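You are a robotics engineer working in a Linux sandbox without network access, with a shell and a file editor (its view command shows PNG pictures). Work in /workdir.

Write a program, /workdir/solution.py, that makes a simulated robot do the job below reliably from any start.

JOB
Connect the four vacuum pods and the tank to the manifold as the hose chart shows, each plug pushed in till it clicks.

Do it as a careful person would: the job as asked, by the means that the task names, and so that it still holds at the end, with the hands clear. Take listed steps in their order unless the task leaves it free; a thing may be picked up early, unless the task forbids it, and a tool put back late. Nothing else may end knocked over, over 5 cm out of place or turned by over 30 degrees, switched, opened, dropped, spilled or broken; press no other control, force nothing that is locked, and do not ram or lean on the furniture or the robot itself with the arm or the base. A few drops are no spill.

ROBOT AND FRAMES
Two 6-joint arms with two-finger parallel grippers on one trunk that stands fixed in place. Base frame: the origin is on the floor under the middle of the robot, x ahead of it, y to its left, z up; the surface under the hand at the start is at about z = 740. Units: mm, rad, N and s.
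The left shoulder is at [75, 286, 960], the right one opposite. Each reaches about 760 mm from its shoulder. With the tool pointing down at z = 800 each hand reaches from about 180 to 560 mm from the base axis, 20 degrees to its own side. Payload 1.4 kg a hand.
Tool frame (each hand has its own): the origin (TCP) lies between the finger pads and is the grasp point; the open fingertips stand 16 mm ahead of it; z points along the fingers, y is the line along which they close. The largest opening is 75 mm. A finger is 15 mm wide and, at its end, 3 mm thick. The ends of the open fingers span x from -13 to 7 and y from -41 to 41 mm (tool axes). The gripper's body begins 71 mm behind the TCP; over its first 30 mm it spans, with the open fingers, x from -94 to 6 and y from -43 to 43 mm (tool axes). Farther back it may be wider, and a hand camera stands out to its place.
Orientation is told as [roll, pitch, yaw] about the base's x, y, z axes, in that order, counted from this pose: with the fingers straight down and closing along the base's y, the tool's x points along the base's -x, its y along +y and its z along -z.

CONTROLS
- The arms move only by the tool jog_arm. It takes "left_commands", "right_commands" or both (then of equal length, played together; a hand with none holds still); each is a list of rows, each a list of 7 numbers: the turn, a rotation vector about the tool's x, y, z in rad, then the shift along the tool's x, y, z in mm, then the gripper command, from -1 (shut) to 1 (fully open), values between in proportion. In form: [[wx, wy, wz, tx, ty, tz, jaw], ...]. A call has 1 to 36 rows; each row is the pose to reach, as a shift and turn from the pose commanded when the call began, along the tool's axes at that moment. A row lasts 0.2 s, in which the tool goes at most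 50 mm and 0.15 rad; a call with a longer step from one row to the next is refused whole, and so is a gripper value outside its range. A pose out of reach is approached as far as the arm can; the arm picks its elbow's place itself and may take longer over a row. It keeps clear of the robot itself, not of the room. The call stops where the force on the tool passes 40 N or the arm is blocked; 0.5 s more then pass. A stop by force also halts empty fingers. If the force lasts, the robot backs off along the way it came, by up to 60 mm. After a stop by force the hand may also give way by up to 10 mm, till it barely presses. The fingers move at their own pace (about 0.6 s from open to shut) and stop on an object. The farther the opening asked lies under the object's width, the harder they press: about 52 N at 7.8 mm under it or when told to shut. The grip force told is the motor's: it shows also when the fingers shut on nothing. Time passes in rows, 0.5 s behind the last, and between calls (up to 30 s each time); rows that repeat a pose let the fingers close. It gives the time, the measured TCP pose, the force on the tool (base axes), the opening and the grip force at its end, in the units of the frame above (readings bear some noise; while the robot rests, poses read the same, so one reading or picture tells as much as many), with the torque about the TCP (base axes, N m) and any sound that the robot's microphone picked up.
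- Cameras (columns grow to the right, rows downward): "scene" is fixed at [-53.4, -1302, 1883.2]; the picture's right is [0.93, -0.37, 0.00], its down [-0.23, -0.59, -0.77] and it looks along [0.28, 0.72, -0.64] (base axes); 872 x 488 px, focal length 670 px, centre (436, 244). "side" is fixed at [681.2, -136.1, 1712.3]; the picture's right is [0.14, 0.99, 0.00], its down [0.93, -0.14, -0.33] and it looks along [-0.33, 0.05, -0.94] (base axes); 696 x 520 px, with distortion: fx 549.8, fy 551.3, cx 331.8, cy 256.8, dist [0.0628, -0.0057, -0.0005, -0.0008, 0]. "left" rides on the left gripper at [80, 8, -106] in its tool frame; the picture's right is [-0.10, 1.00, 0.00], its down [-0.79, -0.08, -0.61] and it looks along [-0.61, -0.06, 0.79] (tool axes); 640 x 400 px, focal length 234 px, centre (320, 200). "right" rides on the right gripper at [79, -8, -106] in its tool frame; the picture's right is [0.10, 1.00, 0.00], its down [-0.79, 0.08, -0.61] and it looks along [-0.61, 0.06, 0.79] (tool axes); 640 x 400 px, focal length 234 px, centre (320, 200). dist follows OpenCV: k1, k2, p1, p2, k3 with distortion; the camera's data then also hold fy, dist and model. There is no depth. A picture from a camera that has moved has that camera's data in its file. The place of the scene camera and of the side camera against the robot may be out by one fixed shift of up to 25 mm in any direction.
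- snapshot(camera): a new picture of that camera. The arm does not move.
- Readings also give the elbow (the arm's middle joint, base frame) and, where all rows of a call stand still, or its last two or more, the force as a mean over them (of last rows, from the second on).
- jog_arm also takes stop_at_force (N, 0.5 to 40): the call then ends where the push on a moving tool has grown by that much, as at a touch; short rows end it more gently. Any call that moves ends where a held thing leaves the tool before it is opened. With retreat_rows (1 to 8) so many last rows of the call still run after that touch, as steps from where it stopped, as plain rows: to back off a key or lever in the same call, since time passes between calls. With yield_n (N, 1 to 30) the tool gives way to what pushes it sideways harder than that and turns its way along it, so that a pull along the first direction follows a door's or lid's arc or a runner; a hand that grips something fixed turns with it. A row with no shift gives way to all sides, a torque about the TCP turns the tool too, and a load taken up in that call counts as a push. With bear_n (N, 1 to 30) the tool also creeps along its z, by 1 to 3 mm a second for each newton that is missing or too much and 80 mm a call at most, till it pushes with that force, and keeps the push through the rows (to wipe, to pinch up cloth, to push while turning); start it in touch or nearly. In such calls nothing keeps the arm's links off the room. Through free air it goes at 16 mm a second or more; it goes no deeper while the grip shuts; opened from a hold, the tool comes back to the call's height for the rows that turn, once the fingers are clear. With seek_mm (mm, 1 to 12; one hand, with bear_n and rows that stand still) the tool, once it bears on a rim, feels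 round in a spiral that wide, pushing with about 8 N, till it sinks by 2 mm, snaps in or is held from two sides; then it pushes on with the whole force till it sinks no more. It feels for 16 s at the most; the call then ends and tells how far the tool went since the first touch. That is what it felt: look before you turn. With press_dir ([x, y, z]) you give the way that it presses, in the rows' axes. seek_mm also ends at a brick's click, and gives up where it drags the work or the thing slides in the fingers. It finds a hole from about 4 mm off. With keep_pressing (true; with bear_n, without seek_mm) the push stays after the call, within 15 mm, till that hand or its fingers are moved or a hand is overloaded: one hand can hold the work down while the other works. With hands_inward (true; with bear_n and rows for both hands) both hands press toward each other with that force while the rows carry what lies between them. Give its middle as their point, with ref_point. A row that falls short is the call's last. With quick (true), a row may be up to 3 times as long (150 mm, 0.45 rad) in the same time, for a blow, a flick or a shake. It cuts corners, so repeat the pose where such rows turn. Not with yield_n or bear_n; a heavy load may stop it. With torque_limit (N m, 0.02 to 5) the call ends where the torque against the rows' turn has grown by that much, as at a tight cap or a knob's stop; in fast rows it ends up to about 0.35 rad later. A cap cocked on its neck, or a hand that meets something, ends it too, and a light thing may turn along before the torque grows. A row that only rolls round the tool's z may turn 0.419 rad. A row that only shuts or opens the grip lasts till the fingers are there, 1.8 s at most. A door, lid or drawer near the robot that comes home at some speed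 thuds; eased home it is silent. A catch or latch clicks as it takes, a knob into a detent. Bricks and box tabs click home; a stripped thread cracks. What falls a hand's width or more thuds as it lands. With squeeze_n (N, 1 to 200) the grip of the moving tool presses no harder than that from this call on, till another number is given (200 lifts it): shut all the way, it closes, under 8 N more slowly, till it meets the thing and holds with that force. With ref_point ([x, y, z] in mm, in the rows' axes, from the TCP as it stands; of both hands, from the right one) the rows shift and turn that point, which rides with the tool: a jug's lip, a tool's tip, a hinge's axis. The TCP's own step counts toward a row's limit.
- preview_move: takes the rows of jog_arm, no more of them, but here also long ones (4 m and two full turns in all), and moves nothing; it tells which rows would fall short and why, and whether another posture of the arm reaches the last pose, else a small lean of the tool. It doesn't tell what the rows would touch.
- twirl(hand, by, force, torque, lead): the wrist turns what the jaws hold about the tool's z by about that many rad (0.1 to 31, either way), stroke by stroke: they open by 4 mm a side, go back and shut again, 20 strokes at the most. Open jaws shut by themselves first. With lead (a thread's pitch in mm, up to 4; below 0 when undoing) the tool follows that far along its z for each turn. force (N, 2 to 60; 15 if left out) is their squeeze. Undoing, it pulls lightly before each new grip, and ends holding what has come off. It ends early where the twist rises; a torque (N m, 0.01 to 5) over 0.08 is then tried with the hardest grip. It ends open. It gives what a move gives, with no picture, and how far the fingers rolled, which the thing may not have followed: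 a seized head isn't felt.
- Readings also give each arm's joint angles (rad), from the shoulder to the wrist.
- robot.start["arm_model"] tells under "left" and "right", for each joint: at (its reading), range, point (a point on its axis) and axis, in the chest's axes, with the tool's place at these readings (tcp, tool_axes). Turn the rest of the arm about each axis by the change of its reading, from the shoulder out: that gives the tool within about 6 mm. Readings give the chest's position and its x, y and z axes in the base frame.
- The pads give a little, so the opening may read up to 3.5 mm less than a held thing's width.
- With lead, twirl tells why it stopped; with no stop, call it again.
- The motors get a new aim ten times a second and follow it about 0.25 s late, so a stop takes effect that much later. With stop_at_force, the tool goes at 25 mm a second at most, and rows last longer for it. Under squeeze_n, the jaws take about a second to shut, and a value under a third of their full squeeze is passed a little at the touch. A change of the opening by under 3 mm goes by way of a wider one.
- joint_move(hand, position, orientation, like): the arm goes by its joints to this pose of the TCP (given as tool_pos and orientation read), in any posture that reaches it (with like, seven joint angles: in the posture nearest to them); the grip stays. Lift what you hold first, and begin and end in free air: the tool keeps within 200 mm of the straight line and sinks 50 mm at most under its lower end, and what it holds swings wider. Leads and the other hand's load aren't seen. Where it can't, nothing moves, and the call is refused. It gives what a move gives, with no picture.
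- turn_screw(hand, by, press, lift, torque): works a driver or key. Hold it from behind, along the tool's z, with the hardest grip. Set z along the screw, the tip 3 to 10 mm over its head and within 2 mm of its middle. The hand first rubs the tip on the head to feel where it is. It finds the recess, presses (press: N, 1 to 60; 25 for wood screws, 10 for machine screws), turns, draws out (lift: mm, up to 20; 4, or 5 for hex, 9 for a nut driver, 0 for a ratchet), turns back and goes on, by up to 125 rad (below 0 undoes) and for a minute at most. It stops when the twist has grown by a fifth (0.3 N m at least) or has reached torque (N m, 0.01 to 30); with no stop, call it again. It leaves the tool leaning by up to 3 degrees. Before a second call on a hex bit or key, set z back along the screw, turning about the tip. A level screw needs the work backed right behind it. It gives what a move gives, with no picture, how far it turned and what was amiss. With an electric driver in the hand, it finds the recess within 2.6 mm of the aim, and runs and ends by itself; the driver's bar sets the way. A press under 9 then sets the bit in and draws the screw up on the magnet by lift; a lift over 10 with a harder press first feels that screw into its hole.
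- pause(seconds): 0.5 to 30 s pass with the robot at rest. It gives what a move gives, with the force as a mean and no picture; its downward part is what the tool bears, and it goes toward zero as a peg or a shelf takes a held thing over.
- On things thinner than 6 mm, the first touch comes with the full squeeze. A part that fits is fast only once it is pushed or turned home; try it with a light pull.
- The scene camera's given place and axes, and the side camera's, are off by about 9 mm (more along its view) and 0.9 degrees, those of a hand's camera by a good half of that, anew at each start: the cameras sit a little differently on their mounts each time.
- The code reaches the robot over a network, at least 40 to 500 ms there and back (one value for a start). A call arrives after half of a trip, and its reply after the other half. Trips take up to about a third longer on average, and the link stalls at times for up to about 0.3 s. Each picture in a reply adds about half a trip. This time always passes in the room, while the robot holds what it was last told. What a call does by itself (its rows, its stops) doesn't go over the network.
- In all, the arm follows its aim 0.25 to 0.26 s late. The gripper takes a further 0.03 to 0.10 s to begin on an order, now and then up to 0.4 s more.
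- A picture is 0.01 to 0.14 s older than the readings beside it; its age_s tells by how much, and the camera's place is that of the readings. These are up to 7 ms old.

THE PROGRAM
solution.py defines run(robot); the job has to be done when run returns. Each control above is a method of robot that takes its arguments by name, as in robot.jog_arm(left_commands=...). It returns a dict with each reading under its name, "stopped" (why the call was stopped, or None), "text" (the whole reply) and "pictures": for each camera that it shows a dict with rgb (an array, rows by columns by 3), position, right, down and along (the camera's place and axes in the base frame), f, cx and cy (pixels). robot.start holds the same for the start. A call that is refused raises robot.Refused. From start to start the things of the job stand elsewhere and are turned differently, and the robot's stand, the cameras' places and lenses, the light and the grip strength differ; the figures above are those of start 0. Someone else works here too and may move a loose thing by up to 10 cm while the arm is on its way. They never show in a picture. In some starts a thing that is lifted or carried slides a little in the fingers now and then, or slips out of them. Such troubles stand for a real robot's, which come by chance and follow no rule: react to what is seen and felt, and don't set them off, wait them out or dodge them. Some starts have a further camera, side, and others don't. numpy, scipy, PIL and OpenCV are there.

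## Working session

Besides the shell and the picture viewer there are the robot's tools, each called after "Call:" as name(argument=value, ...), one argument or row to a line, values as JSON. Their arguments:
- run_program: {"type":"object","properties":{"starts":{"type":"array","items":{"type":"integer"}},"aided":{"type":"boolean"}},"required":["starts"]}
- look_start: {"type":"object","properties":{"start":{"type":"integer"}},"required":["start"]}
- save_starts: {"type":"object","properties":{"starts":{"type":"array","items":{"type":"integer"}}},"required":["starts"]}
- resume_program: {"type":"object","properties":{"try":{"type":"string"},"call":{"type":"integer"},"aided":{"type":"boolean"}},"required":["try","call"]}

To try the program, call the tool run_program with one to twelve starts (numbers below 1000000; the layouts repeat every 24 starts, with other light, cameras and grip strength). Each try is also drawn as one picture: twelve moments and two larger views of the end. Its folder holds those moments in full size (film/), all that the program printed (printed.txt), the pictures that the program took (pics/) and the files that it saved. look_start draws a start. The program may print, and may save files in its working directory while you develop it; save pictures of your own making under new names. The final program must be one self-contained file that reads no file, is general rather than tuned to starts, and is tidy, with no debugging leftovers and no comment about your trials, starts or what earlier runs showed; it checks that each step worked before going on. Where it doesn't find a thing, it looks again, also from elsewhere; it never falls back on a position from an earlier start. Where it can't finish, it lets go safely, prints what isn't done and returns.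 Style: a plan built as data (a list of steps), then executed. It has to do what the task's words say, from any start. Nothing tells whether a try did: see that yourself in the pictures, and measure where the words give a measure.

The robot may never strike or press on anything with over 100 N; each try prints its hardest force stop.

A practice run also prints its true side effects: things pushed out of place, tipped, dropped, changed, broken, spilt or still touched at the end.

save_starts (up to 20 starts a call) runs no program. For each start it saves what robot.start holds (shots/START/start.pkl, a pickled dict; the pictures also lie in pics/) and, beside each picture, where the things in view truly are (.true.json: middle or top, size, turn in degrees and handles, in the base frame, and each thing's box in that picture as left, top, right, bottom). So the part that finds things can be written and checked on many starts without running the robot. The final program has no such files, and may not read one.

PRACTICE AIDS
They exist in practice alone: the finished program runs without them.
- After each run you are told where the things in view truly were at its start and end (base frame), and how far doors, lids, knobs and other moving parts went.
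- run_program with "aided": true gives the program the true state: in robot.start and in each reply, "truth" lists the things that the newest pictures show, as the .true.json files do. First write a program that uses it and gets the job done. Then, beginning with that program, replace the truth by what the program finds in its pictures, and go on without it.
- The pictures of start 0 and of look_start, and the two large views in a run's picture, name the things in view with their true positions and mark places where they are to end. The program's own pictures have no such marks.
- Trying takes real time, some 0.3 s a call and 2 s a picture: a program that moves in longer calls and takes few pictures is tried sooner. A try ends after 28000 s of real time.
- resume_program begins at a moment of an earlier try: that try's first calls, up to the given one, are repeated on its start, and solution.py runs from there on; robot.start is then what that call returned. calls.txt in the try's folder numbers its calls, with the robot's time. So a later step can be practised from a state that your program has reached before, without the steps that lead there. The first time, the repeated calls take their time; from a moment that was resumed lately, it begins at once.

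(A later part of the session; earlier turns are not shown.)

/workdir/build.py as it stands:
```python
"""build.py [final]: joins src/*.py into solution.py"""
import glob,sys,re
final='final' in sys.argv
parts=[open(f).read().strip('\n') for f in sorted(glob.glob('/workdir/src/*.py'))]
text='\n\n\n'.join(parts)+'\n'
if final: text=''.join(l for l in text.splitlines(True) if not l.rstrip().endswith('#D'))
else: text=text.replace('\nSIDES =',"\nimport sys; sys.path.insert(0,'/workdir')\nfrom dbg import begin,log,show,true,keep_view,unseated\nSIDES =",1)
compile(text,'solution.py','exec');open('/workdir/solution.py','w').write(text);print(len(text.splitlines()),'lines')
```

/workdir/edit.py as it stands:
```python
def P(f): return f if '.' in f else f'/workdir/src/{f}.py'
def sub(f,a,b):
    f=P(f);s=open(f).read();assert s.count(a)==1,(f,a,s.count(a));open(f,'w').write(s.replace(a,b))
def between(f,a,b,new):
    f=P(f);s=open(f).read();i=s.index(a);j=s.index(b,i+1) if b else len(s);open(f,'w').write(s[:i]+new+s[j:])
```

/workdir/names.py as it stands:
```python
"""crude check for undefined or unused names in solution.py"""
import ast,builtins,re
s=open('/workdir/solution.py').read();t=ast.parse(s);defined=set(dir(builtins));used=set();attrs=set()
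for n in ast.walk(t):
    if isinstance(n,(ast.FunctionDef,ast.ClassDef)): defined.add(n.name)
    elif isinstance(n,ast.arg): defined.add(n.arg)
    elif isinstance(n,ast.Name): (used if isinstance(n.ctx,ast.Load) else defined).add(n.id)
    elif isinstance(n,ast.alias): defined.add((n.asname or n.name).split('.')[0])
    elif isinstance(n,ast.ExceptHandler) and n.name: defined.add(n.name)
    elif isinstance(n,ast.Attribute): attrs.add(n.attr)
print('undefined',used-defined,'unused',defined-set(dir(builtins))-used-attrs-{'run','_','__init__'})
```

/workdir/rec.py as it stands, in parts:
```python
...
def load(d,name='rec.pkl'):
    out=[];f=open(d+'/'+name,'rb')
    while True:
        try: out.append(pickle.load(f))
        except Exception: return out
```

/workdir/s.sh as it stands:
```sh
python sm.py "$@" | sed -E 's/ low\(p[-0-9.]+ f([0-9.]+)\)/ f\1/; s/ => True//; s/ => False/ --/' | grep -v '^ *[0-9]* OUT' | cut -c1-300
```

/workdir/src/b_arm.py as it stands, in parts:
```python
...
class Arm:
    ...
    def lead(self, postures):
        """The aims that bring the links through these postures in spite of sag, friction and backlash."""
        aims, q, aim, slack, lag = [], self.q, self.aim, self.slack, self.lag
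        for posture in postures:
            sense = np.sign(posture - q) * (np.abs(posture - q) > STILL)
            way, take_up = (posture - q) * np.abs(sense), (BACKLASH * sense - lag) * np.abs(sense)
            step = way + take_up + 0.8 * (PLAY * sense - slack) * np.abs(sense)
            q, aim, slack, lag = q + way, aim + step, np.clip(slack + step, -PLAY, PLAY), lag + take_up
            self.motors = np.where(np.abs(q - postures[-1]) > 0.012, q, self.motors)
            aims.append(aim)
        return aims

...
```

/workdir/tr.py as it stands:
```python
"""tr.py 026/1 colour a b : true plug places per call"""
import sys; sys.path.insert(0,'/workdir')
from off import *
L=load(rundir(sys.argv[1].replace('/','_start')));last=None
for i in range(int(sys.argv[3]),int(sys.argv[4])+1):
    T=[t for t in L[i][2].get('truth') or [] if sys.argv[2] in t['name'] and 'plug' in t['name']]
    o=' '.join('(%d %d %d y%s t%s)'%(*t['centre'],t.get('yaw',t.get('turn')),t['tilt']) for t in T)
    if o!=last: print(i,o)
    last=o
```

```bash
cd /workdir; python - <<'E'
import pickle
d=pickle.load(open('runs/027_start1/reach.pkl','rb'))
print(type(d),len(d))
import itertools
n=0
for x in (d.items() if isinstance(d,dict) else d):
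    s=str(x)
    if 'short' in s and n<3: print(s[:700]);n+=1
E
tail -40 runs/027_start1/solution.py
```

```text
<class 'list'> 162
(205, -120, 90, (0.15, 0, -0.3, True), 'left hand would fall short: row 2, 3 (row 2: joint 4 at its end (1 is at the shoulder); short by 40.0 mm and 0.105 rad; another posture of the arm reaches the last pose)')
(220, -120, 90, (0.15, 0, -0.3, True), 'left hand would fall short: row 2, 3 (row 2: joint 4 at its end (1 is at the shoulder); short by 40.0 mm and 0.105 rad; another posture of the arm reaches the last pose)')
(205, -120, -90, (0.15, 0, -0.3, False), 'left hand would fall short: row 2, 3 (row 2: joint 4 at its end (1 is at the shoulder); short by 40.0 mm and 0.105 rad; another posture of the arm reaches the last pose)')
                self.prove(min(unproved, key=lambda port: (self.tries[port], self.clicks[port][0].side)))
            else:
                return
            if "pop" in self.body.heard:
                self.proved.clear()
                self.check_ports()
        raise Unfinished("too many attempts failed")


def run(robot):
    job = Job(robot)
    try:
        job.execute(job.make_plan())
    except Unfinished as reason:
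        print(f"Not done: {reason}; still open: {', '.join(job.map.open_ports)}")
    job.spread(*PARKED)


def run(robot):
    import re,pickle
    job=Job(robot);job.map.state[36:38]=420,25;out=[]
    job.spread(*PARKED)
    for arm in job.arms:
      arm.opening=32
      job.body.travel({a:[pose_at([330,200*SIDES[a.side],900])] if a is arm else [mirrored(a,*PARKED)] for a in job.arms})
      o,oa=arm.chain.pose(arm.aim)
      if arm.side=='right': continue
      for y in(-120,0,110,180,300):
        for yaw in(90,-90,110,-70,70,-110):
          for x in(180,192,205,220):
            p=Plug('red',np.array([x,y,LYING]),euler(0,0,np.radians(yaw)),1)
            G=[g for g in moving_grasps([arm],p.place) if g.suits(job.map,p,6)]
            for g in G[:2]:
                poses=[shifted(g.pose(p,80),40*UP),g.pose(p,80),g.pose(p,55),g.pose(p,28),g.pose(p,0),shifted(g.pose(p,0),45*UP)]
                poses=[np.r_[320,200,900,poses[0][3]/2,0,0],np.r_[300,y,900,poses[0][3:]]]+poses
                rows=[np.r_[turn_of(oa.T@tool_axes(*q[3:])),(q[:3]-o)@oa,-.15].tolist() for q in poses]
                try: r=robot.preview_move(left_commands=rows)
                except robot.Refused as e: out.append((x,y,yaw,g[1:],'REF '+str(e)));continue
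                out.append((x,y,yaw,g[1:],r['text']))
    pickle.dump(out,open('reach.pkl','wb'))
```

```bash
cd /workdir; python - <<'E'
from edit import *
sub('b_arm',"            aims.append(aim)\n        return aims","            aims.append(np.clip(aim, self.chain.low + 0.005, self.chain.high - 0.005))\n        return aims")
E
python build.py; python names.py; python - <<'E'
import pickle,numpy as np
st=pickle.load(open('/workdir/shots/0/start.pkl','rb'))
print(st['arm_model']['left']['range'])
E
cp -r src old/src_028
```

```text
1568 lines
undefined set() unused set()
[[-2.58309, 3.01942], [-1.53589, 2.05949], [0.0, 0.0], [0.03491, 3.05433], [-1.53589, 1.53589], [0.03491, 3.10669], [-2.05949, 2.05949]]
```

Call:
run_program(
  starts=[24,25,27,28,29,36,38,40,42,45,46,47],
  aided=true,
)

```text
start 24: the program ran to its end; ended at 997 s after 699 calls; force stops 0; side effects: none; picture: runs/028_start24/film.png
truly, at the start (base frame, mm): red hose middle [384.0, -190.0, 746.0]; red hose plug middle [330.0, 63.0, 748.0], turned -66.0 degrees; red hose plug middle [397.0, -451.0, 747.0], turned 107.0 degrees; yellow hose middle [265.0, -76.0, 744.0]; yellow hose plug middle [246.0, 185.0, 747.0], turned 17.0 degrees; yellow hose plug middle [285.0, -337.0, 747.0], turned 152.0 degrees; green hose middle [449.0, -162.0, 746.0]; green hose plug middle [486.0, 97.0, 747.0], turned 95.0 degrees; green hose plug middle [439.0, -422.0, 747.0], turned 82.0 degrees; blue hose middle [414.0, -31.0, 744.0]; blue hose plug middle [370.0, 227.0, 747.0], turned 100.0 degrees; blue hose plug middle [489.0, -280.0, 747.0], turned 139.0 degrees; black hose middle [387.0, 11.0, 746.0]; black hose plug middle [474.0, 256.0, 747.0], turned 45.0 degrees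; black hose plug middle [330.0, -241.0, 747.0], turned 156.0 degrees
truly, at the end (base frame, mm): red hose middle [397.0, -150.0, 765.0]; red hose plug middle [506.0, 15.0, 771.0], turned -90.0 degrees; red hose plug middle [507.0, -270.0, 773.0], turned -90.0 degrees; yellow hose middle [386.0, 108.0, 756.0]; yellow hose plug middle [507.0, 245.0, 771.0], turned 42.0 degrees; yellow hose plug middle [507.0, -30.0, 773.0], turned -52.0 degrees; green hose middle [389.0, -223.0, 755.0]; green hose plug middle [507.0, -75.0, 772.0], turned -39.0 degrees; green hose plug middle [507.0, -370.0, 771.0], turned -157.0 degrees; blue hose middle [402.0, -24.0, 756.0]; blue hose plug middle [506.0, 140.0, 771.0], turned 38.0 degrees; blue hose plug middle [506.0, -120.0, 771.0], turned -164.0 degrees; black hose middle [392.0, -323.0, 759.0]; black hose plug middle [507.0, -165.0, 772.0], turned -160.0 degrees; black hose plug middle [507.0, -470.0, 771.0], turned -126.0 degrees

start 25: the program ran to its end; ended at 612 s after 390 calls; force stops 1, the hardest at 40 N; side effects: none; picture: runs/028_start25/film.png
truly, at the start (base frame, mm): red hose middle [320.0, 62.0, 747.0]; red hose plug middle [379.0, 316.0, 747.0], turned 80.0 degrees; red hose plug middle [263.0, -194.0, 747.0], turned -96.0 degrees; yellow hose middle [235.0, -84.0, 744.0]; yellow hose plug middle [207.0, 176.0, 747.0], turned 34.0 degrees; yellow hose plug middle [264.0, -345.0, 747.0], turned 155.0 degrees; green hose middle [366.0, -62.0, 744.0]; green hose plug middle [372.0, 199.0, 747.0], turned 100.0 degrees; green hose plug middle [363.0, -324.0, 747.0], turned 71.0 degrees; blue hose middle [333.0, -34.0, 744.0]; blue hose plug middle [315.0, 227.0, 747.0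], turned 72.0 degrees; blue hose plug middle [320.0, -294.0, 747.0], turned 120.0 degrees; black hose middle [277.0, 89.0, 745.0]; black hose plug middle [279.0, 345.0, 747.0], turned 168.0 degrees; black hose plug middle [351.0, -158.0, 751.0], turned 22.0 degrees; hose chart middle [632.0, -49.0, 873.0], turned -78.0 degrees
truly, at the end (base frame, mm): red hose middle [311.0, -116.0, 758.0]; red hose plug middle [407.0, 64.0, 772.0], turned 83.0 degrees; red hose plug middle [406.0, -220.0, 771.0], turned -146.0 degrees; yellow hose middle [286.0, 158.0, 757.0]; yellow hose plug middle [407.0, 295.0, 772.0], turned 75.0 degrees; yellow hose plug middle [406.0, 20.0, 771.0], turned -141.0 degrees; green hose middle [298.0, -195.0, 757.0]; green hose plug middle [407.0, -25.0, 772.0], turned 54.0 degrees; green hose plug middle [407.0, -320.0, 772.0], turned -135.0 degrees; blue hose middle [305.0, 19.0, 761.0]; blue hose plug middle [407.0, 190.0, 772.0], turned 86.0 degrees; blue hose plug middle [407.0, -70.0, 772.0], turned 128.0 degrees; black hose middle [301.0, -243.0, 760.0]; black hose plug middle [407.0, -114.0, 772.0], turned 88.0 degrees; black hose plug middle [407.0, -419.0, 772.0], turned 88.0 degrees

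start 27: the program ran to its end; ended at 661 s after 416 calls; force stops 2, the hardest at 40 N; side effects: none; picture: runs/028_start27/film.png
truly, at the start (base frame, mm): red hose middle [305.0, -66.0, 744.0]; red hose plug middle [292.0, 196.0, 747.0], turned 98.0 degrees; red hose plug middle [318.0, -327.0, 747.0], turned 85.0 degrees; yellow hose middle [242.0, -136.0, 744.0]; yellow hose plug middle [184.0, 120.0, 747.0], turned 26.0 degrees; yellow hose plug middle [299.0, -391.0, 747.0], turned 160.0 degrees; green hose middle [378.0, -47.0, 744.0]; green hose plug middle [393.0, 214.0, 747.0], turned 90.0 degrees; green hose plug middle [368.0, -309.0, 747.0], turned 97.0 degrees; blue hose middle [361.0, 156.0, 745.0]; blue hose plug middle [338.0, 417.0, 747.0], turned 103.0 degrees; blue hose plug middle [396.0, -103.0, 748.0], turned -78.0 degrees; black hose middle [323.0, 152.0, 744.0]; black hose plug middle [302.0, 413.0, 747.0], turned 134.0 degrees; black hose plug middle [343.0, -109.0, 747.0], turned 65.0 degrees; hose chart middle [647.0, 43.0, 873.0], turned -85.0 degrees
truly, at the end (base frame, mm): red hose middle [288.0, -33.0, 753.0]; red hose plug middle [406.0, 115.0, 771.0], turned -47.0 degrees; red hose plug middle [407.0, -170.0, 771.0], turned -171.0 degrees; yellow hose middle [285.0, 208.0, 756.0]; yellow hose plug middle [407.0, 345.0, 772.0], turned 33.0 degrees; yellow hose plug middle [407.0, 70.0, 772.0], turned -58.0 degrees; green hose middle [295.0, -144.0, 756.0]; green hose plug middle [407.0, 25.0, 772.0], turned 83.0 degrees; green hose plug middle [407.0, -270.0, 772.0], turned 95.0 degrees; blue hose middle [290.0, 89.0, 756.0]; blue hose plug middle [407.0, 240.0, 772.0], turned 69.0 degrees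; blue hose plug middle [407.0, -20.0, 772.0], turned -145.0 degrees; black hose middle [312.0, -184.0, 763.0]; black hose plug middle [407.0, -64.0, 772.0], turned -108.0 degrees; black hose plug middle [407.0, -370.0, 772.0], turned -108.0 degrees

start 28: the program ran to its end; ended at 1476 s after 925 calls; force stops 0; side effects: none; picture: runs/028_start28/film.png
truly, at the start (base frame, mm): red hose middle [395.0, -195.0, 744.0]; red hose plug middle [395.0, 67.0, 747.0], turned 88.0 degrees; red hose plug middle [392.0, -456.0, 747.0], turned 85.0 degrees; yellow hose middle [237.0, -223.0, 744.0]; yellow hose plug middle [250.0, 38.0, 747.0], turned 10.0 degrees; yellow hose plug middle [225.0, -484.0, 747.0], turned 145.0 degrees; green hose middle [427.0, -72.0, 744.0]; green hose plug middle [426.0, 190.0, 747.0], turned 127.0 degrees; green hose plug middle [428.0, -333.0, 747.0], turned 63.0 degrees; blue hose middle [359.0, -73.0, 744.0]; blue hose plug middle [362.0, 188.0, 747.0], turned 94.0 degrees; blue hose plug middle [329.0, -332.0, 747.0], turned 83.0 degrees; black hose middle [274.0, 2.0, 744.0]; black hose plug middle [256.0, 263.0, 747.0], turned 132.0 degrees; black hose plug middle [292.0, -259.0, 747.0], turned 66.0 degrees; hose chart middle [701.0, -158.0, 873.0], turned -80.0 degrees
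truly, at the end (base frame, mm): red hose middle [358.0, -107.0, 762.0]; red hose plug middle [456.0, 16.0, 772.0], turned 83.0 degrees; red hose plug middle [457.0, -270.0, 772.0], turned -116.0 degrees; yellow hose middle [335.0, 108.0, 756.0]; yellow hose plug middle [456.0, 245.0, 771.0], turned 42.0 degrees; yellow hose plug middle [457.0, -30.0, 772.0], turned -127.0 degrees; green hose middle [340.0, -215.0, 755.0]; green hose plug middle [456.0, -75.0, 771.0], turned -21.0 degrees; green hose plug middle [457.0, -370.0, 771.0], turned 164.0 degrees; blue hose middle [361.0, -21.0, 766.0]; blue hose plug middle [457.0, 140.0, 772.0], turned -90.0 degrees; blue hose plug middle [456.0, -121.0, 772.0], turned 76.0 degrees; black hose middle [341.0, -316.0, 756.0]; black hose plug middle [457.0, -165.0, 772.0], turned 31.0 degrees; black hose plug middle [456.0, -469.0, 772.0], turned 118.0 degrees

start 29: the program ran to its end; ended at 810 s after 427 calls; force stops 0; side effects: none; picture: runs/028_start29/film.png
truly, at the start (base frame, mm): red hose middle [396.0, -44.0, 747.0]; red hose plug middle [379.0, 216.0, 749.0], turned -169.0 degrees; red hose plug middle [384.0, -305.0, 748.0], turned -8.0 degrees; yellow hose middle [440.0, -182.0, 745.0]; yellow hose plug middle [493.0, 75.0, 748.0], turned -103.0 degrees; yellow hose plug middle [383.0, -437.0, 747.0], turned 73.0 degrees; green hose middle [475.0, -49.0, 744.0]; green hose plug middle [478.0, 212.0, 747.0], turned 99.0 degrees; green hose plug middle [472.0, -311.0, 747.0], turned 64.0 degrees; blue hose middle [405.0, 99.0, 744.0]; blue hose plug middle [382.0, 359.0, 747.0], turned 76.0 degrees; blue hose plug middle [426.0, -162.0, 747.0], turned 98.0 degrees; black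 hose middle [383.0, 113.0, 746.0]; black hose plug middle [432.0, 370.0, 747.0], turned -60.0 degrees; black hose plug middle [340.0, -145.0, 747.0], turned 148.0 degrees
truly, at the end (base frame, mm): red hose middle [388.0, -27.0, 758.0]; red hose plug middle [507.0, 115.0, 772.0], turned 90.0 degrees; red hose plug middle [507.0, -170.0, 772.0], turned 89.0 degrees; yellow hose middle [417.0, 172.0, 759.0]; yellow hose plug middle [507.0, 345.0, 772.0], turned 90.0 degrees; yellow hose plug middle [507.0, 69.0, 772.0], turned 92.0 degrees; green hose middle [425.0, -80.0, 760.0]; green hose plug middle [506.0, 26.0, 772.0], turned 78.0 degrees; green hose plug middle [507.0, -270.0, 772.0], turned -141.0 degrees; blue hose middle [401.0, 121.0, 755.0]; blue hose plug middle [507.0, 240.0, 772.0], turned 15.0 degrees; blue hose plug middle [507.0, -20.0, 771.0], turned -140.0 degrees; black hose middle [391.0, -218.0, 756.0]; black hose plug middle [506.0, -66.0, 772.0], turned 74.0 degrees; black hose plug middle [507.0, -370.0, 771.0], turned -146.0 degrees

start 36: the program ran to its end; ended at 551 s after 382 calls; force stops 1, the hardest at 40 N; side effects: none; picture: runs/028_start36/film.png
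truly, at the start (base frame, mm): red hose middle [341.0, -79.0, 744.0]; red hose plug middle [333.0, 183.0, 747.0], turned 106.0 degrees; red hose plug middle [337.0, -340.0, 747.0], turned 88.0 degrees; yellow hose middle [220.0, -78.0, 744.0]; yellow hose plug middle [199.0, 183.0, 747.0], turned 18.0 degrees; yellow hose plug middle [241.0, -339.0, 747.0], turned 152.0 degrees; green hose middle [427.0, -50.0, 744.0]; green hose plug middle [426.0, 211.0, 747.0], turned 131.0 degrees; green hose plug middle [429.0, -312.0, 747.0], turned 61.0 degrees; blue hose middle [361.0, 46.0, 744.0]; blue hose plug middle [353.0, 307.0, 747.0], turned 171.0 degrees; blue hose plug middle [354.0, -215.0, 747.0], turned 158.0 degrees; black hose middle [287.0, 74.0, 744.0]; black hose plug middle [265.0, 335.0, 747.0], turned 133.0 degrees; black hose plug middle [310.0, -187.0, 747.0], turned 67.0 degrees; hose chart middle [704.0, -73.0, 873.0], turned -86.0 degrees
truly, at the end (base frame, mm): red hose middle [343.0, -29.0, 755.0]; red hose plug middle [457.0, 115.0, 772.0], turned -90.0 degrees; red hose plug middle [457.0, -170.0, 772.0], turned 149.0 degrees; yellow hose middle [335.0, 208.0, 757.0]; yellow hose plug middle [457.0, 345.0, 772.0], turned -84.0 degrees; yellow hose plug middle [457.0, 70.0, 772.0], turned -106.0 degrees; green hose middle [343.0, -126.0, 755.0]; green hose plug middle [457.0, 26.0, 772.0], turned 70.0 degrees; green hose plug middle [457.0, -270.0, 772.0], turned -176.0 degrees; blue hose middle [333.0, 113.0, 754.0]; blue hose plug middle [457.0, 240.0, 772.0], turned 64.0 degrees; blue hose plug middle [457.0, -20.0, 772.0], turned 148.0 degrees; black hose middle [346.0, -200.0, 757.0]; black hose plug middle [457.0, -65.0, 772.0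], turned -65.0 degrees; black hose plug middle [457.0, -369.0, 771.0], turned -153.0 degrees

start 38: the program ran to its end; ended at 1541 s after 989 calls; force stops 3, the hardest at 41 N; side effects: none; picture: runs/028_start38/film.png
truly, at the start (base frame, mm): red hose middle [389.0, -106.0, 746.0]; red hose plug middle [458.0, 146.0, 748.0], turned -107.0 degrees; red hose plug middle [333.0, -362.0, 747.0], turned 82.0 degrees; yellow hose middle [273.0, -38.0, 744.0]; yellow hose plug middle [267.0, 224.0, 747.0], turned 15.0 degrees; yellow hose plug middle [280.0, -299.0, 747.0], turned 149.0 degrees; green hose middle [421.0, 10.0, 744.0]; green hose plug middle [408.0, 271.0, 747.0], turned 91.0 degrees; green hose plug middle [405.0, -250.0, 747.0], turned 53.0 degrees; blue hose middle [353.0, 82.0, 744.0]; blue hose plug middle [339.0, 343.0, 747.0], turned 82.0 degrees; blue hose plug middle [386.0, -177.0, 748.0], turned -80.0 degrees; black hose middle [402.0, 136.0, 754.0]; black hose plug middle [366.0, 390.0, 747.0], turned 168.0 degrees; black hose plug middle [506.0, -85.0, 811.0], turned 90.0 degrees; hose chart middle [699.0, 98.0, 873.0], turned -82.0 degrees
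truly, at the end (base frame, mm): red hose middle [342.0, 13.0, 758.0]; red hose plug middle [456.0, 164.0, 772.0], turned -2.0 degrees; red hose plug middle [454.0, -119.0, 771.0], turned -107.0 degrees; yellow hose middle [334.0, 257.0, 755.0]; yellow hose plug middle [455.0, 395.0, 771.0], turned 1.0 degrees; yellow hose plug middle [457.0, 120.0, 772.0], turned 175.0 degrees; green hose middle [351.0, -54.0, 757.0]; green hose plug middle [456.0, 77.0, 772.0], turned -68.0 degrees; green hose plug middle [456.0, -220.0, 772.0], turned -89.0 degrees; blue hose middle [314.0, 156.0, 753.0]; blue hose plug middle [456.0, 290.0, 771.0], turned -23.0 degrees; blue hose plug middle [397.0, 6.0, 754.0], turned -97.0 degrees; black hose middle [354.0, -141.0, 763.0]; black hose plug middle [456.0, -16.0, 772.0], turned -14.0 degrees; black hose plug middle [456.0, -318.0, 772.0], turned -174.0 degrees

start 40: the program ran to its end; ended at 517 s after 351 calls; force stops 0; side effects: none; picture: runs/028_start40/film.png
truly, at the start (base frame, mm): red hose middle [394.0, -181.0, 745.0]; red hose plug middle [351.0, 75.0, 748.0], turned -71.0 degrees; red hose plug middle [391.0, -441.0, 747.0], turned 88.0 degrees; yellow hose middle [252.0, -171.0, 744.0]; yellow hose plug middle [242.0, 91.0, 747.0], turned 47.0 degrees; yellow hose plug middle [260.0, -432.0, 747.0], turned 97.0 degrees; green hose middle [421.0, -94.0, 744.0]; green hose plug middle [439.0, 167.0, 747.0], turned 87.0 degrees; green hose plug middle [407.0, -355.0, 747.0], turned 76.0 degrees; blue hose middle [393.0, 45.0, 744.0]; blue hose plug middle [436.0, 303.0, 747.0], turned 107.0 degrees; blue hose plug middle [350.0, -212.0, 747.0], turned 101.0 degrees; black hose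 middle [266.0, -80.0, 744.0]; black hose plug middle [258.0, 182.0, 747.0], turned 100.0 degrees; black hose plug middle [274.0, -342.0, 747.0], turned 87.0 degrees; hose chart middle [670.0, -53.0, 873.0], turned -94.0 degrees
truly, at the end (base frame, mm): red hose middle [338.0, -78.0, 755.0]; red hose plug middle [457.0, 65.0, 772.0], turned -77.0 degrees; red hose plug middle [457.0, -220.0, 772.0], turned 153.0 degrees; yellow hose middle [335.0, 158.0, 756.0]; yellow hose plug middle [456.0, 295.0, 772.0], turned -64.0 degrees; yellow hose plug middle [457.0, 20.0, 772.0], turned -107.0 degrees; green hose middle [340.0, -172.0, 756.0]; green hose plug middle [457.0, -25.0, 772.0], turned 7.0 degrees; green hose plug middle [457.0, -320.0, 772.0], turned -96.0 degrees; blue hose middle [334.0, 60.0, 755.0]; blue hose plug middle [457.0, 190.0, 772.0], turned 75.0 degrees; blue hose plug middle [457.0, -70.0, 772.0], turned -102.0 degrees; black hose middle [341.0, -266.0, 757.0]; black hose plug middle [457.0, -115.0, 772.0], turned -73.0 degrees; black hose plug middle [457.0, -419.0, 771.0], turned -167.0 degrees

start 42: the program ran to its end; ended at 767 s after 432 calls; force stops 0; side effects: none; picture: runs/028_start42/film.png
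truly, at the start (base frame, mm): red hose middle [335.0, -54.0, 745.0]; red hose plug middle [294.0, 200.0, 748.0], turned -179.0 degrees; red hose plug middle [451.0, -281.0, 751.0], turned 39.0 degrees; yellow hose middle [267.0, -128.0, 744.0]; yellow hose plug middle [249.0, 133.0, 747.0], turned 17.0 degrees; yellow hose plug middle [284.0, -390.0, 747.0], turned 151.0 degrees; green hose middle [466.0, -174.0, 744.0]; green hose plug middle [451.0, 87.0, 747.0], turned 118.0 degrees; green hose plug middle [486.0, -434.0, 747.0], turned 106.0 degrees; blue hose middle [428.0, -37.0, 746.0]; blue hose plug middle [418.0, 218.0, 747.0], turned 41.0 degrees; blue hose plug middle [506.0, -284.0, 748.0], turned -69.0 degrees; black hose middle [373.0, -191.0, 746.0]; black hose plug middle [350.0, 69.0, 747.0], turned 102.0 degrees; black hose plug middle [399.0, -451.0, 747.0], turned 90.0 degrees
truly, at the end (base frame, mm): red hose middle [389.0, -123.0, 755.0]; red hose plug middle [507.0, 15.0, 772.0], turned 90.0 degrees; red hose plug middle [507.0, -270.0, 772.0], turned 89.0 degrees; yellow hose middle [385.0, 107.0, 756.0]; yellow hose plug middle [507.0, 245.0, 772.0], turned 84.0 degrees; yellow hose plug middle [506.0, -30.0, 771.0], turned -178.0 degrees; green hose middle [389.0, -223.0, 756.0]; green hose plug middle [507.0, -75.0, 772.0], turned -41.0 degrees; green hose plug middle [507.0, -370.0, 772.0], turned -106.0 degrees; blue hose middle [402.0, -27.0, 759.0]; blue hose plug middle [507.0, 140.0, 772.0], turned 72.0 degrees; blue hose plug middle [507.0, -121.0, 772.0], turned -121.0 degrees; black hose middle [397.0, -298.0, 758.0]; black hose plug middle [507.0, -165.0, 772.0], turned 92.0 degrees; black hose plug middle [506.0,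 -470.0, 771.0], turned -118.0 degrees

start 45: the program ran to its end; ended at 553 s after 363 calls; force stops 0; side effects: none; picture: runs/028_start45/film.png
truly, at the start (base frame, mm): red hose middle [395.0, -113.0, 744.0]; red hose plug middle [399.0, 148.0, 747.0], turned 79.0 degrees; red hose plug middle [406.0, -374.0, 747.0], turned 90.0 degrees; yellow hose middle [283.0, -83.0, 744.0]; yellow hose plug middle [317.0, 177.0, 747.0], turned 6.0 degrees; yellow hose plug middle [250.0, -343.0, 747.0], turned 140.0 degrees; green hose middle [440.0, -87.0, 745.0]; green hose plug middle [457.0, 173.0, 748.0], turned -98.0 degrees; green hose plug middle [453.0, -348.0, 747.0], turned 70.0 degrees; blue hose middle [461.0, 11.0, 744.0]; blue hose plug middle [428.0, 269.0, 747.0], turned 39.0 degrees; blue hose plug middle [491.0, -248.0, 747.0], turned 96.0 degrees; black hose middle [353.0, -46.0, 744.0]; black hose plug middle [363.0, 215.0, 747.0], turned 87.0 degrees; black hose plug middle [343.0, -307.0, 747.0], turned 69.0 degrees
truly, at the end (base frame, mm): red hose middle [387.0, -78.0, 755.0]; red hose plug middle [507.0, 65.0, 772.0], turned 70.0 degrees; red hose plug middle [507.0, -220.0, 772.0], turned 137.0 degrees; yellow hose middle [385.0, 158.0, 756.0]; yellow hose plug middle [507.0, 295.0, 772.0], turned -18.0 degrees; yellow hose plug middle [507.0, 20.0, 771.0], turned -171.0 degrees; green hose middle [390.0, -169.0, 756.0]; green hose plug middle [507.0, -25.0, 772.0], turned -13.0 degrees; green hose plug middle [507.0, -320.0, 772.0], turned -93.0 degrees; blue hose middle [384.0, 59.0, 754.0]; blue hose plug middle [507.0, 190.0, 771.0], turned 35.0 degrees; blue hose plug middle [507.0, -70.0, 772.0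], turned 119.0 degrees; black hose middle [391.0, -266.0, 757.0]; black hose plug middle [507.0, -115.0, 772.0], turned -33.0 degrees; black hose plug middle [506.0, -420.0, 771.0], turned -154.0 degrees

start 46: the program ran to its end; ended at 774 s after 409 calls; force stops 1, the hardest at 40 N; side effects: none; picture: runs/028_start46/film.png
truly, at the start (base frame, mm): red hose middle [322.0, -102.0, 745.0]; red hose plug middle [353.0, 157.0, 747.0], turned 98.0 degrees; red hose plug middle [267.0, -356.0, 748.0], turned -112.0 degrees; yellow hose middle [288.0, -175.0, 744.0]; yellow hose plug middle [262.0, 85.0, 747.0], turned 62.0 degrees; yellow hose plug middle [318.0, -435.0, 747.0], turned 135.0 degrees; green hose middle [427.0, -53.0, 745.0]; green hose plug middle [385.0, 204.0, 748.0], turned -72.0 degrees; green hose plug middle [441.0, -314.0, 747.0], turned 40.0 degrees; blue hose middle [405.0, 81.0, 744.0]; blue hose plug middle [450.0, 339.0, 747.0], turned -145.0 degrees; blue hose plug middle [365.0, -177.0, 747.0], turned 99.0 degrees; black hose middle [312.0, 56.0, 745.0]; black hose plug middle [354.0, 314.0, 747.0], turned 93.0 degrees; black hose plug middle [239.0, -193.0, 748.0], turned -117.0 degrees; hose chart middle [699.0, -74.0, 873.0], turned -84.0 degrees
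truly, at the end (base frame, mm): red hose middle [337.0, -77.0, 756.0]; red hose plug middle [457.0, 65.0, 771.0], turned -15.0 degrees; red hose plug middle [457.0, -220.0, 772.0], turned 151.0 degrees; yellow hose middle [335.0, 158.0, 756.0]; yellow hose plug middle [457.0, 295.0, 772.0], turned -8.0 degrees; yellow hose plug middle [456.0, 20.0, 771.0], turned -171.0 degrees; green hose middle [340.0, -169.0, 755.0]; green hose plug middle [457.0, -25.0, 771.0], turned 10.0 degrees; green hose plug middle [457.0, -320.0, 772.0], turned -157.0 degrees; blue hose middle [334.0, 61.0, 753.0]; blue hose plug middle [457.0, 190.0, 772.0], turned 81.0 degrees; blue hose plug middle [457.0, -70.0, 772.0], turned -129.0 degrees; black hose middle [341.0, -266.0, 757.0]; black hose plug middle [457.0, -115.0, 772.0], turned 42.0 degrees; black hose plug middle [457.0, -420.0, 772.0], turned -95.0 degrees

start 47: the program ran to its end; ended at 411 s after 297 calls; force stops 0; side effects: none; picture: runs/028_start47/film.png
truly, at the start (base frame, mm): red hose middle [288.0, -16.0, 744.0]; red hose plug middle [261.0, 244.0, 747.0], turned 98.0 degrees; red hose plug middle [315.0, -277.0, 747.0], turned 91.0 degrees; yellow hose middle [200.0, 57.0, 744.0]; yellow hose plug middle [213.0, 318.0, 747.0], turned 10.0 degrees; yellow hose plug middle [186.0, -205.0, 747.0], turned 144.0 degrees; green hose middle [378.0, 106.0, 744.0]; green hose plug middle [370.0, 368.0, 747.0], turned 132.0 degrees; green hose plug middle [386.0, -156.0, 747.0], turned 62.0 degrees; blue hose middle [312.0, 212.0, 744.0]; blue hose plug middle [300.0, 473.0, 747.0], turned 54.0 degrees; blue hose plug middle [324.0, -50.0, 747.0], turned 118.0 degrees; black hose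 middle [236.0, 172.0, 744.0]; black hose plug middle [225.0, 434.0, 747.0], turned 130.0 degrees; black hose plug middle [247.0, -89.0, 747.0], turned 65.0 degrees; hose chart middle [634.0, 139.0, 873.0], turned -83.0 degrees
truly, at the end (base frame, mm): red hose middle [287.0, 72.0, 755.0]; red hose plug middle [406.0, 215.0, 771.0], turned -12.0 degrees; red hose plug middle [406.0, -70.0, 771.0], turned -167.0 degrees; yellow hose middle [183.0, 59.0, 744.0]; yellow hose plug middle [166.0, 320.0, 747.0], turned 75.0 degrees; yellow hose plug middle [187.0, -203.0, 747.0], turned 146.0 degrees; green hose middle [289.0, -20.0, 754.0]; green hose plug middle [407.0, 125.0, 772.0], turned 16.0 degrees; green hose plug middle [406.0, -169.0, 771.0], turned 176.0 degrees; blue hose middle [285.0, 215.0, 754.0]; blue hose plug middle [406.0, 340.0, 771.0], turned 25.0 degrees; blue hose plug middle [407.0, 80.0, 772.0], turned 165.0 degrees; black hose middle [291.0, -116.0, 757.0]; black hose plug middle [406.0, 35.0, 771.0], turned -54.0 degrees; black hose plug middle [407.0, -270.0, 772.0], turned -165.0 degrees
```

```bash
cd /workdir; sh s.sh '028_start47' | sed -E 's/ x[89],[-0-9]+,[-0-9]+,t[0-9]+//g'; tail -22 runs/028_start47/printed.txt | cut -c1-250
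```

```text
== 028_start47
27@38 green POD 4 R f0.94 g13.9 off-1.4 |41! 2 0 -1 t92 SNAP
51@71 green C L f0.87 g14.0 off1.02 |65 0 0 0 t91 SNAP
75@104 blue D L f0.80 g14.0 off-1.4 |89 1 0 -1 t91 SNAP
102@141 blue POD 2 L f0.90 g13.8 off-0.6 |116 2 0 -1 t91 SNAP
126@173 red POD 3 R f0.87 g14.2 off-1.4 |140 2 0 -1 t92 SNAP
156@212 red A L f0.80 g15.4 off-0.1 |170 4 1 -2 t95 SNAP
180@245 black TANK L LAY f0.56 g14.1 --
201@272 black TANK R f0.79 g14.3 off-1.4 |215! 2 1 -1 t91 SNAP
228@307 black IN R f0.55 g14.0 off-1.2 |242 0 0 -1 t92 SNAP
258@345 yellow POD 1 R Piece LAY f0.85 --
272@366 yellow B R Piece LAY f0.87 g0.00 MISS --
 297 411 END ['POD 1', 'B'] 11
```

```bash
cd /workdir; sh s.sh '028_start38' | sed -E 's/ x[89],[-0-9]+,[-0-9]+,t[0-9]+//g'; cat s.sh; cat sm.py | head -60
```

```text
== 028_start38
33@56 green POD 4 R f0.84 g14.2 off0.29 |47 1 0 0 t91 SNAP
63@107 green C L f0.84 g14.0 off-0.0 |77 0 0 -1 t93 SNAP
87@146 black TANK R f0.81 g14.2 off-0.4 |101 -1 0 -6 t90 x-1,1,-8,t89 x0,1,-9,t89 MISS |113! 5 0 -1 t92 SNAP
123@202 black IN R f0.75 g14.0 off-1.9 |137 1 0 -1 t91 SNAP
147@240 red A L f0.87 g13.9 off1.74 |161! 0 0 0 t91 SNAP
174@281 red POD 3 R f0.66 STOPF g13.1 off-2.2 POP --
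201@318 black TANK R f0.94 g14.1 off-3.3 |215 4 0 0 t91 SNAP
228@359 red POD 3 R f0.42 g14.1 off1.58 MISS POP MISS |242! 0 0 0 t90 SNAP
270@416 blue POD 2 L f0.86 g14.1 off-0.5 |284! 1 0 -1 t91 SNAP
300@461 blue D L f0.45 g14.1 off0.91 MISS POP MISS --
328@505 black TANK R f0.90 g13.7 off-2.6 |342 4 0 -1 t92 SNAP
358@549 blue D L f0.20 --
372@572 green POD 4 R Piece LAY f0.78 g4.30 --
387@595 green POD 4 R f0.68 g13.8 off3.28 |401! 0 0 0 t96 SNAP
414@634 blue D L f0.36 --
426@653 blue D L f0.44 g14.2 off-23. STOPF RE0.67 MISS --
448@686 yellow POD 1 L f0.92 g14.3 off0.90 |462 -1 -1 1 t95 x4,0,-1,t93 SNAP
476@735 yellow B L f0.81 g14.4 off0.29 |490 -1 0 0 t90 SNAP
503@779 blue D L high:None --
512@794 blue D L Piece LAY f0.80 --
524@816 blue D R Piece LAY f0.83 --
536@838 blue D R Piece LAY f0.75 --
551@860 blue D L f0.24 --
563@879 blue D L Piece LAY f0.83 g4.40 --
581@908 blue D L Piece LAY f0.82 g4.30 MISS --
599@937 blue D R Piece LAY f0.85 g12.6 --
615@960 blue D L f0.18 --
624@975 blue D R Piece LAY f0.87 g8.00 --
640@997 blue D R Piece LAY f0.84 g4.40 MISS --
658@1025 blue D L f0.24 --
670@1044 blue D R Piece LAY f0.84 g4.30 MISS --
688@1071 blue D R Piece LAY f0.86 g4.70 --
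706@1100 blue D L f0.87 g0.00 --
722@1123 blue D R Piece LAY f0.85 g4.00 --
737@1148 blue D L f0.55 g14.2 off10.6 RE-0.7 --
755@1174 blue D L f0.50 g19.8 --
768@1194 blue D L Piece LAY f0.82 g4.70 --
783@1217 blue D L f0.49 g14.2 off6.30 STOPF RE0.17 --
801@1241 blue D L f0.45 g19.1 --
814@1260 blue D L f0.41 g18.9 --
827@1278 blue D R Piece LAY f0.82 g4.50 --
845@1309 blue D L LAY high:None --
854@1324 blue D R Piece LAY f0.89 g4.20 --
869@1347 blue D L f0.50 g14.2 off-1.4 |883 0 1 -7 t72 x0,1,-9,t71 x0,1,-10,t71 |895 0 0 -7 t77 x0,1,-10,t76 x0,0,-10,t76 |907 0 1 -4 t77 x0,1,-7,t76 x0,1,-8,t76 MISS --
920@1431 blue D L f0.50 g14.2 off-9.2 RE-0.6 --
938@1455 blue D L f0.55 g14.4 off2.04 |952 0 2 -6 t73 x0,2,-10,t72 x0,3,-11,t71 |964 0 1 -6 t76 x0,1,-7,t75 x0,1,-9,t74 |976! 0 0 -2 t76 x0,0,-4,t75 x0,0,-4,t74 --
 989 1540 END ['D'] 46 OUT POD 3 dx6
python sm.py "$@" | sed -E 's/ low\(p[-0-9.]+ f([0-9.]+)\)/ f\1/; s/ => True//; s/ => False/ --/' | grep -v '^ *[0-9]* OUT' | cut -c1-300
"""sm.py run... : one line per move"""
import sys,re,glob
for r in sys.argv[1:]:
  for d in sorted(glob.glob(f'/workdir/runs/{r}'),key=lambda d:int(d.split('start')[1])):
    print('==',d.split('/')[-1]);o=''
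    for l in open(d+'/log.txt'):
        w=l.split()
        if len(w)<3: print(l.strip());continue
        k=w[2]
        if k=='MOVE': o=f"{w[0]}@{w[1]} "+l.split('MOVE ')[1].split('[')[0].replace('right','R').replace('left','L').replace('Plug ','').rsplit(' ',2)[0]+(' LAY' if ' TO ' in l else '')
        elif k=='high' and 'None' in l: o+=' high:None'
        elif k=='low':
            m=re.search(r'pitch (\S+) fit (\S+)',l);o+=' low(p%s f%s)'%(m[1],m[2]) if m else ' low:None'
        elif k=='grip': o+=' off'+w[-1][:4]
        elif k=='regrip': o+=' RE'+w[-1][:4]
        elif k=='seen' and 'OUT' in l: print('   ',w[0],l[l.index('OUT'):].strip())
        elif k=='gap': o+=' g'+w[3][:4]
        elif k=='slit': o+=' |%s%s'%(w[0],'' if w[3]=='True' else '!')
        elif k=='near' and w[3] in('-3','-4'): o+=' '+(l.split('REL ')[1].strip() if 'REL' in l else '')
        elif k=='push': o+=' SNAP' if 'snap' in l else ' x'+(l.split('REL ')[1].strip().replace(' ',',') if 'REL' in l else '')
        elif k=='STOPPED': o+=' STOP'+('b' if 'blocked' in l else 'F' if 'force' in l else 'r')
        elif k=='MISS': o+=' MISS'
        elif k=='HEARD' and w[3]!='snap': o+=' '+w[3].upper()
        elif k=='PROVE': o+=' ['+l.split('PROVE ')[1].split('.')[0].replace('POD ','P')+' '+(l.split('REL ')[1].split()[0] if 'REL' in l else '')+']'
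        elif k=='RESULT': print(o,'=>',w[-1]);o=''
        elif k in('END','done:'): print(o,l.strip())
```

```bash
cd /workdir; grep -n "" runs/028_start47/log.txt | sed -n '1,14p' | cut -c1-330; grep -n "" runs/028_start47/log.txt | tail -32 | cut -c1-250; python tr.py 028/47 yellow 0 300
```

```text
1:9 8 survey [420.0 125.4  -0.0] [22, 13]
2:12 13 chart [('ybrygbkrgk', 37), ('bygybrkrgk', 1), ('bygrbykrgk', 1)]
3:15 22 seen red (257 245 95 0.84) (308 -276 -85 0.73); yellow ; green (367 367 85 0.70) (381 -154 -80 0.60); blue (299 477 89 0.76) (317 -47 -89 0.74); black (240 -87 -89 0.81) 
4:18 26 seen red (257 245 95 0.84) (310 -274 -85 0.81); yellow ; green (372 367 89 0.81) (381 -150 -95 0.61); blue (302 475 91 0.85) (317 -47 -89 0.74); black (240 -87 -89 0.81) 
5:21 30 seen red (257 245 95 0.84) (310 -274 -85 0.81); yellow (208 318 85 0.79) (177 -199 -91 0.78); green (372 367 89 0.81) (381 -150 -95 0.61); blue (302 475 91 0.85) (317 -47 -89 0.74); black (222 436 94 0.81) (240 -87 -89 0.81) 
6:24 34 seen green (369 369 86 0.70) (382 -156 -80 0.63); blue (300 478 86 0.76) (319 -47 -85 0.72); red (258 246 95 0.85) (309 -277 -85 0.72); black (241 -89 -89 0.80); yellow  
7:27 38 seen green (371 365 89 0.80) (382 -156 -80 0.63); blue (301 475 91 0.85) (319 -47 -85 0.72); red (258 246 95 0.85) (309 -273 -85 0.82); black (241 -89 -89 0.80); yellow  
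8:27 38 option POD 4 3.40 6 Plug None
9:27 38 MOVE green POD 4 right Plug green [ 382.0 -156.0  747.4] yaw -80.0 pitch 0.0 fit 0.63  3.40
10:29 44 high green [ 384.0 -154.0  747.4] yaw -89.2 pitch 0.0 fit 0.74 (0.6108652381980153, 0.42, 0, False)
11:31 47 low green [ 382.4 -154.5  747.6] yaw -89.3 pitch 1.6 fit 0.94 0.02 TRUE 386 -156 747 t90
12:34 50 down [-0.3  0.2  0.7]
13:35 51 gap 13.90
14:36 51 grip green [-2.6  0.0 15.5] yaw -180.0 pitch 33.7 fit 0.94 -> green [-2.3  0.3 14.6] yaw 180.0 pitch 37.0 fit 0.18 root 1.00 -1.42
152:243 328 near 22 [0.2 0.7 0.1] REL -22 1 8 t93
153:244 329 near 13 [ 1.1 -0.5 -0.3] REL -12 0 5 t92
154:245 330 near 6 [-0.3  0.2  0.4] REL -7 0 3 t92
155:246 331 near -3 [-2.2  0.1 -0.8] REL 0 0 -1 t92
156:247 335 HEARD snap
157:247 335 push [5.9 1.7 0.3] snap REL 8 0 -1 t92
158:249 337 RESULT IN True True
159:252 340 seen yellow  
160:255 343 seen yellow  
161:258 345 seen yellow (164 318 95 0.81) (180 -200 -94 0.77) 
162:258 345 option POD 1 12.61 6 Piece [58.9 11.6  0.0 -0.3]
163:258 345 MOVE yellow POD 1 right Piece yellow [186.6  99.5 747.4] yaw 101.1 pitch 0.0 fit 1.00 TO [58.9 11.6  0.0 -0.3] 12.61
164:260 353 high yellow [185.7  99.3 747.4] yaw 95.4 pitch 0.0 fit 0.89 (0.5, 0, 0.55, False)
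165:262 355 low yellow [185.7  99.3 747.4] yaw 89.7 pitch 0.0 fit 0.85 0.18 TRUE 166 317 747 t90
166:263 357 RESULT POD 1 False False
167:266 361 seen yellow  
168:269 364 seen yellow  
169:272 366 seen yellow (165 317 91 0.81) (180 -200 -94 0.77) 
170:272 366 option B 15.05 6 Piece [ 91.1 114.5   0.0   0.0]
171:272 366 MOVE yellow B right Piece yellow [188.9   2.4 747.4] yaw 87.4 pitch 0.0 fit 1.00 TO [ 91.1 114.5   0.0   0.0] 15.05
172:274 375 high yellow [188.9   2.4 747.4] yaw 93.1 pitch 0.0 fit 0.90 (0.5, 0, 0.55, False)
173:276 377 low yellow [187.9   2.3 747.4] yaw 93.1 pitch 0.0 fit 0.87 0.00 TRUE 186 -205 747 t90
174:279 380 down [ 0.2 -1.3  6.2]
175:280 381 gap 0.00
176:282 384 MISS [('right', array([186.3,  -3.9, 880.0,   1.3,   0.4,   0.7]), array([  5.5,   0.9, -11.8]))]
177:282 384 RESULT B False False
178:285 387 seen yellow  
179:288 390 seen yellow  
180:291 392 seen yellow (165 321 100 0.78) (181 -197 -95 0.77) 
181:294 402 seen yellow (165 321 100 0.78) (181 -197 -95 0.77) 
182:Not done: no plug that is left could be found and reached; still open: POD 1, B
183:297 411 END ['POD 1', 'B'] 11 
0 (213 318 747 y10.0 t90) (186 -205 747 y144.0 t90)
112 (213 318 747 y-42.0 t90) (186 -205 747 y144.0 t90)
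114 (166 317 747 y35.0 t90) (186 -205 747 y100.0 t90)
115 (166 317 747 y30.0 t90) (186 -205 747 y99.0 t90)
117 (166 317 747 y31.0 t90) (186 -205 747 y98.0 t90)
118 (166 317 747 y32.0 t90) (186 -205 747 y98.0 t90)
119 (166 317 747 y63.0 t90) (186 -205 747 y98.0 t90)
138 (166 317 747 y60.0 t90) (186 -205 747 y93.0 t90)
139 (166 317 747 y60.0 t90) (186 -205 747 y96.0 t90)
141 (166 317 747 y69.0 t90) (186 -205 747 y90.0 t90)
142 (166 317 747 y88.0 t90) (186 -205 747 y92.0 t90)
143 (166 317 747 y88.0 t90) (186 -205 747 y94.0 t90)
144 (166 317 747 y88.0 t90) (186 -205 747 y95.0 t90)
145 (166 317 747 y69.0 t90) (186 -205 747 y95.0 t90)
168 (166 317 747 y68.0 t90) (186 -205 747 y98.0 t90)
211 (166 317 747 y54.0 t90) (186 -205 747 y102.0 t90)
213 (166 317 747 y63.0 t90) (186 -205 747 y86.0 t90)
214 (166 317 747 y68.0 t90) (186 -205 747 y86.0 t90)
216 (166 317 747 y68.0 t90) (186 -205 747 y87.0 t90)
217 (166 317 747 y70.0 t90) (186 -205 747 y87.0 t90)
218 (166 317 747 y71.0 t90) (186 -205 747 y87.0 t90)
220 (166 317 747 y71.0 t90) (186 -205 747 y91.0 t90)
236 (166 317 747 y71.0 t90) (186 -205 747 y88.0 t90)
280 (166 320 747 y18.0 t90) (187 -203 747 y132.0 t90)
281 (166 320 747 y70.0 t90) (187 -203 747 y154.0 t90)
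282 (166 320 747 y75.0 t90) (187 -203 747 y146.0 t90)Traceback (most recent call last):
  File "/workdir/tr.py", line 6, in <module>
    T=[t for t in L[i][2].get('truth') or [] if sys.argv[2] in t['name'] and 'plug' in t['name']]
                  ~^^^
IndexError: list index out of range
```

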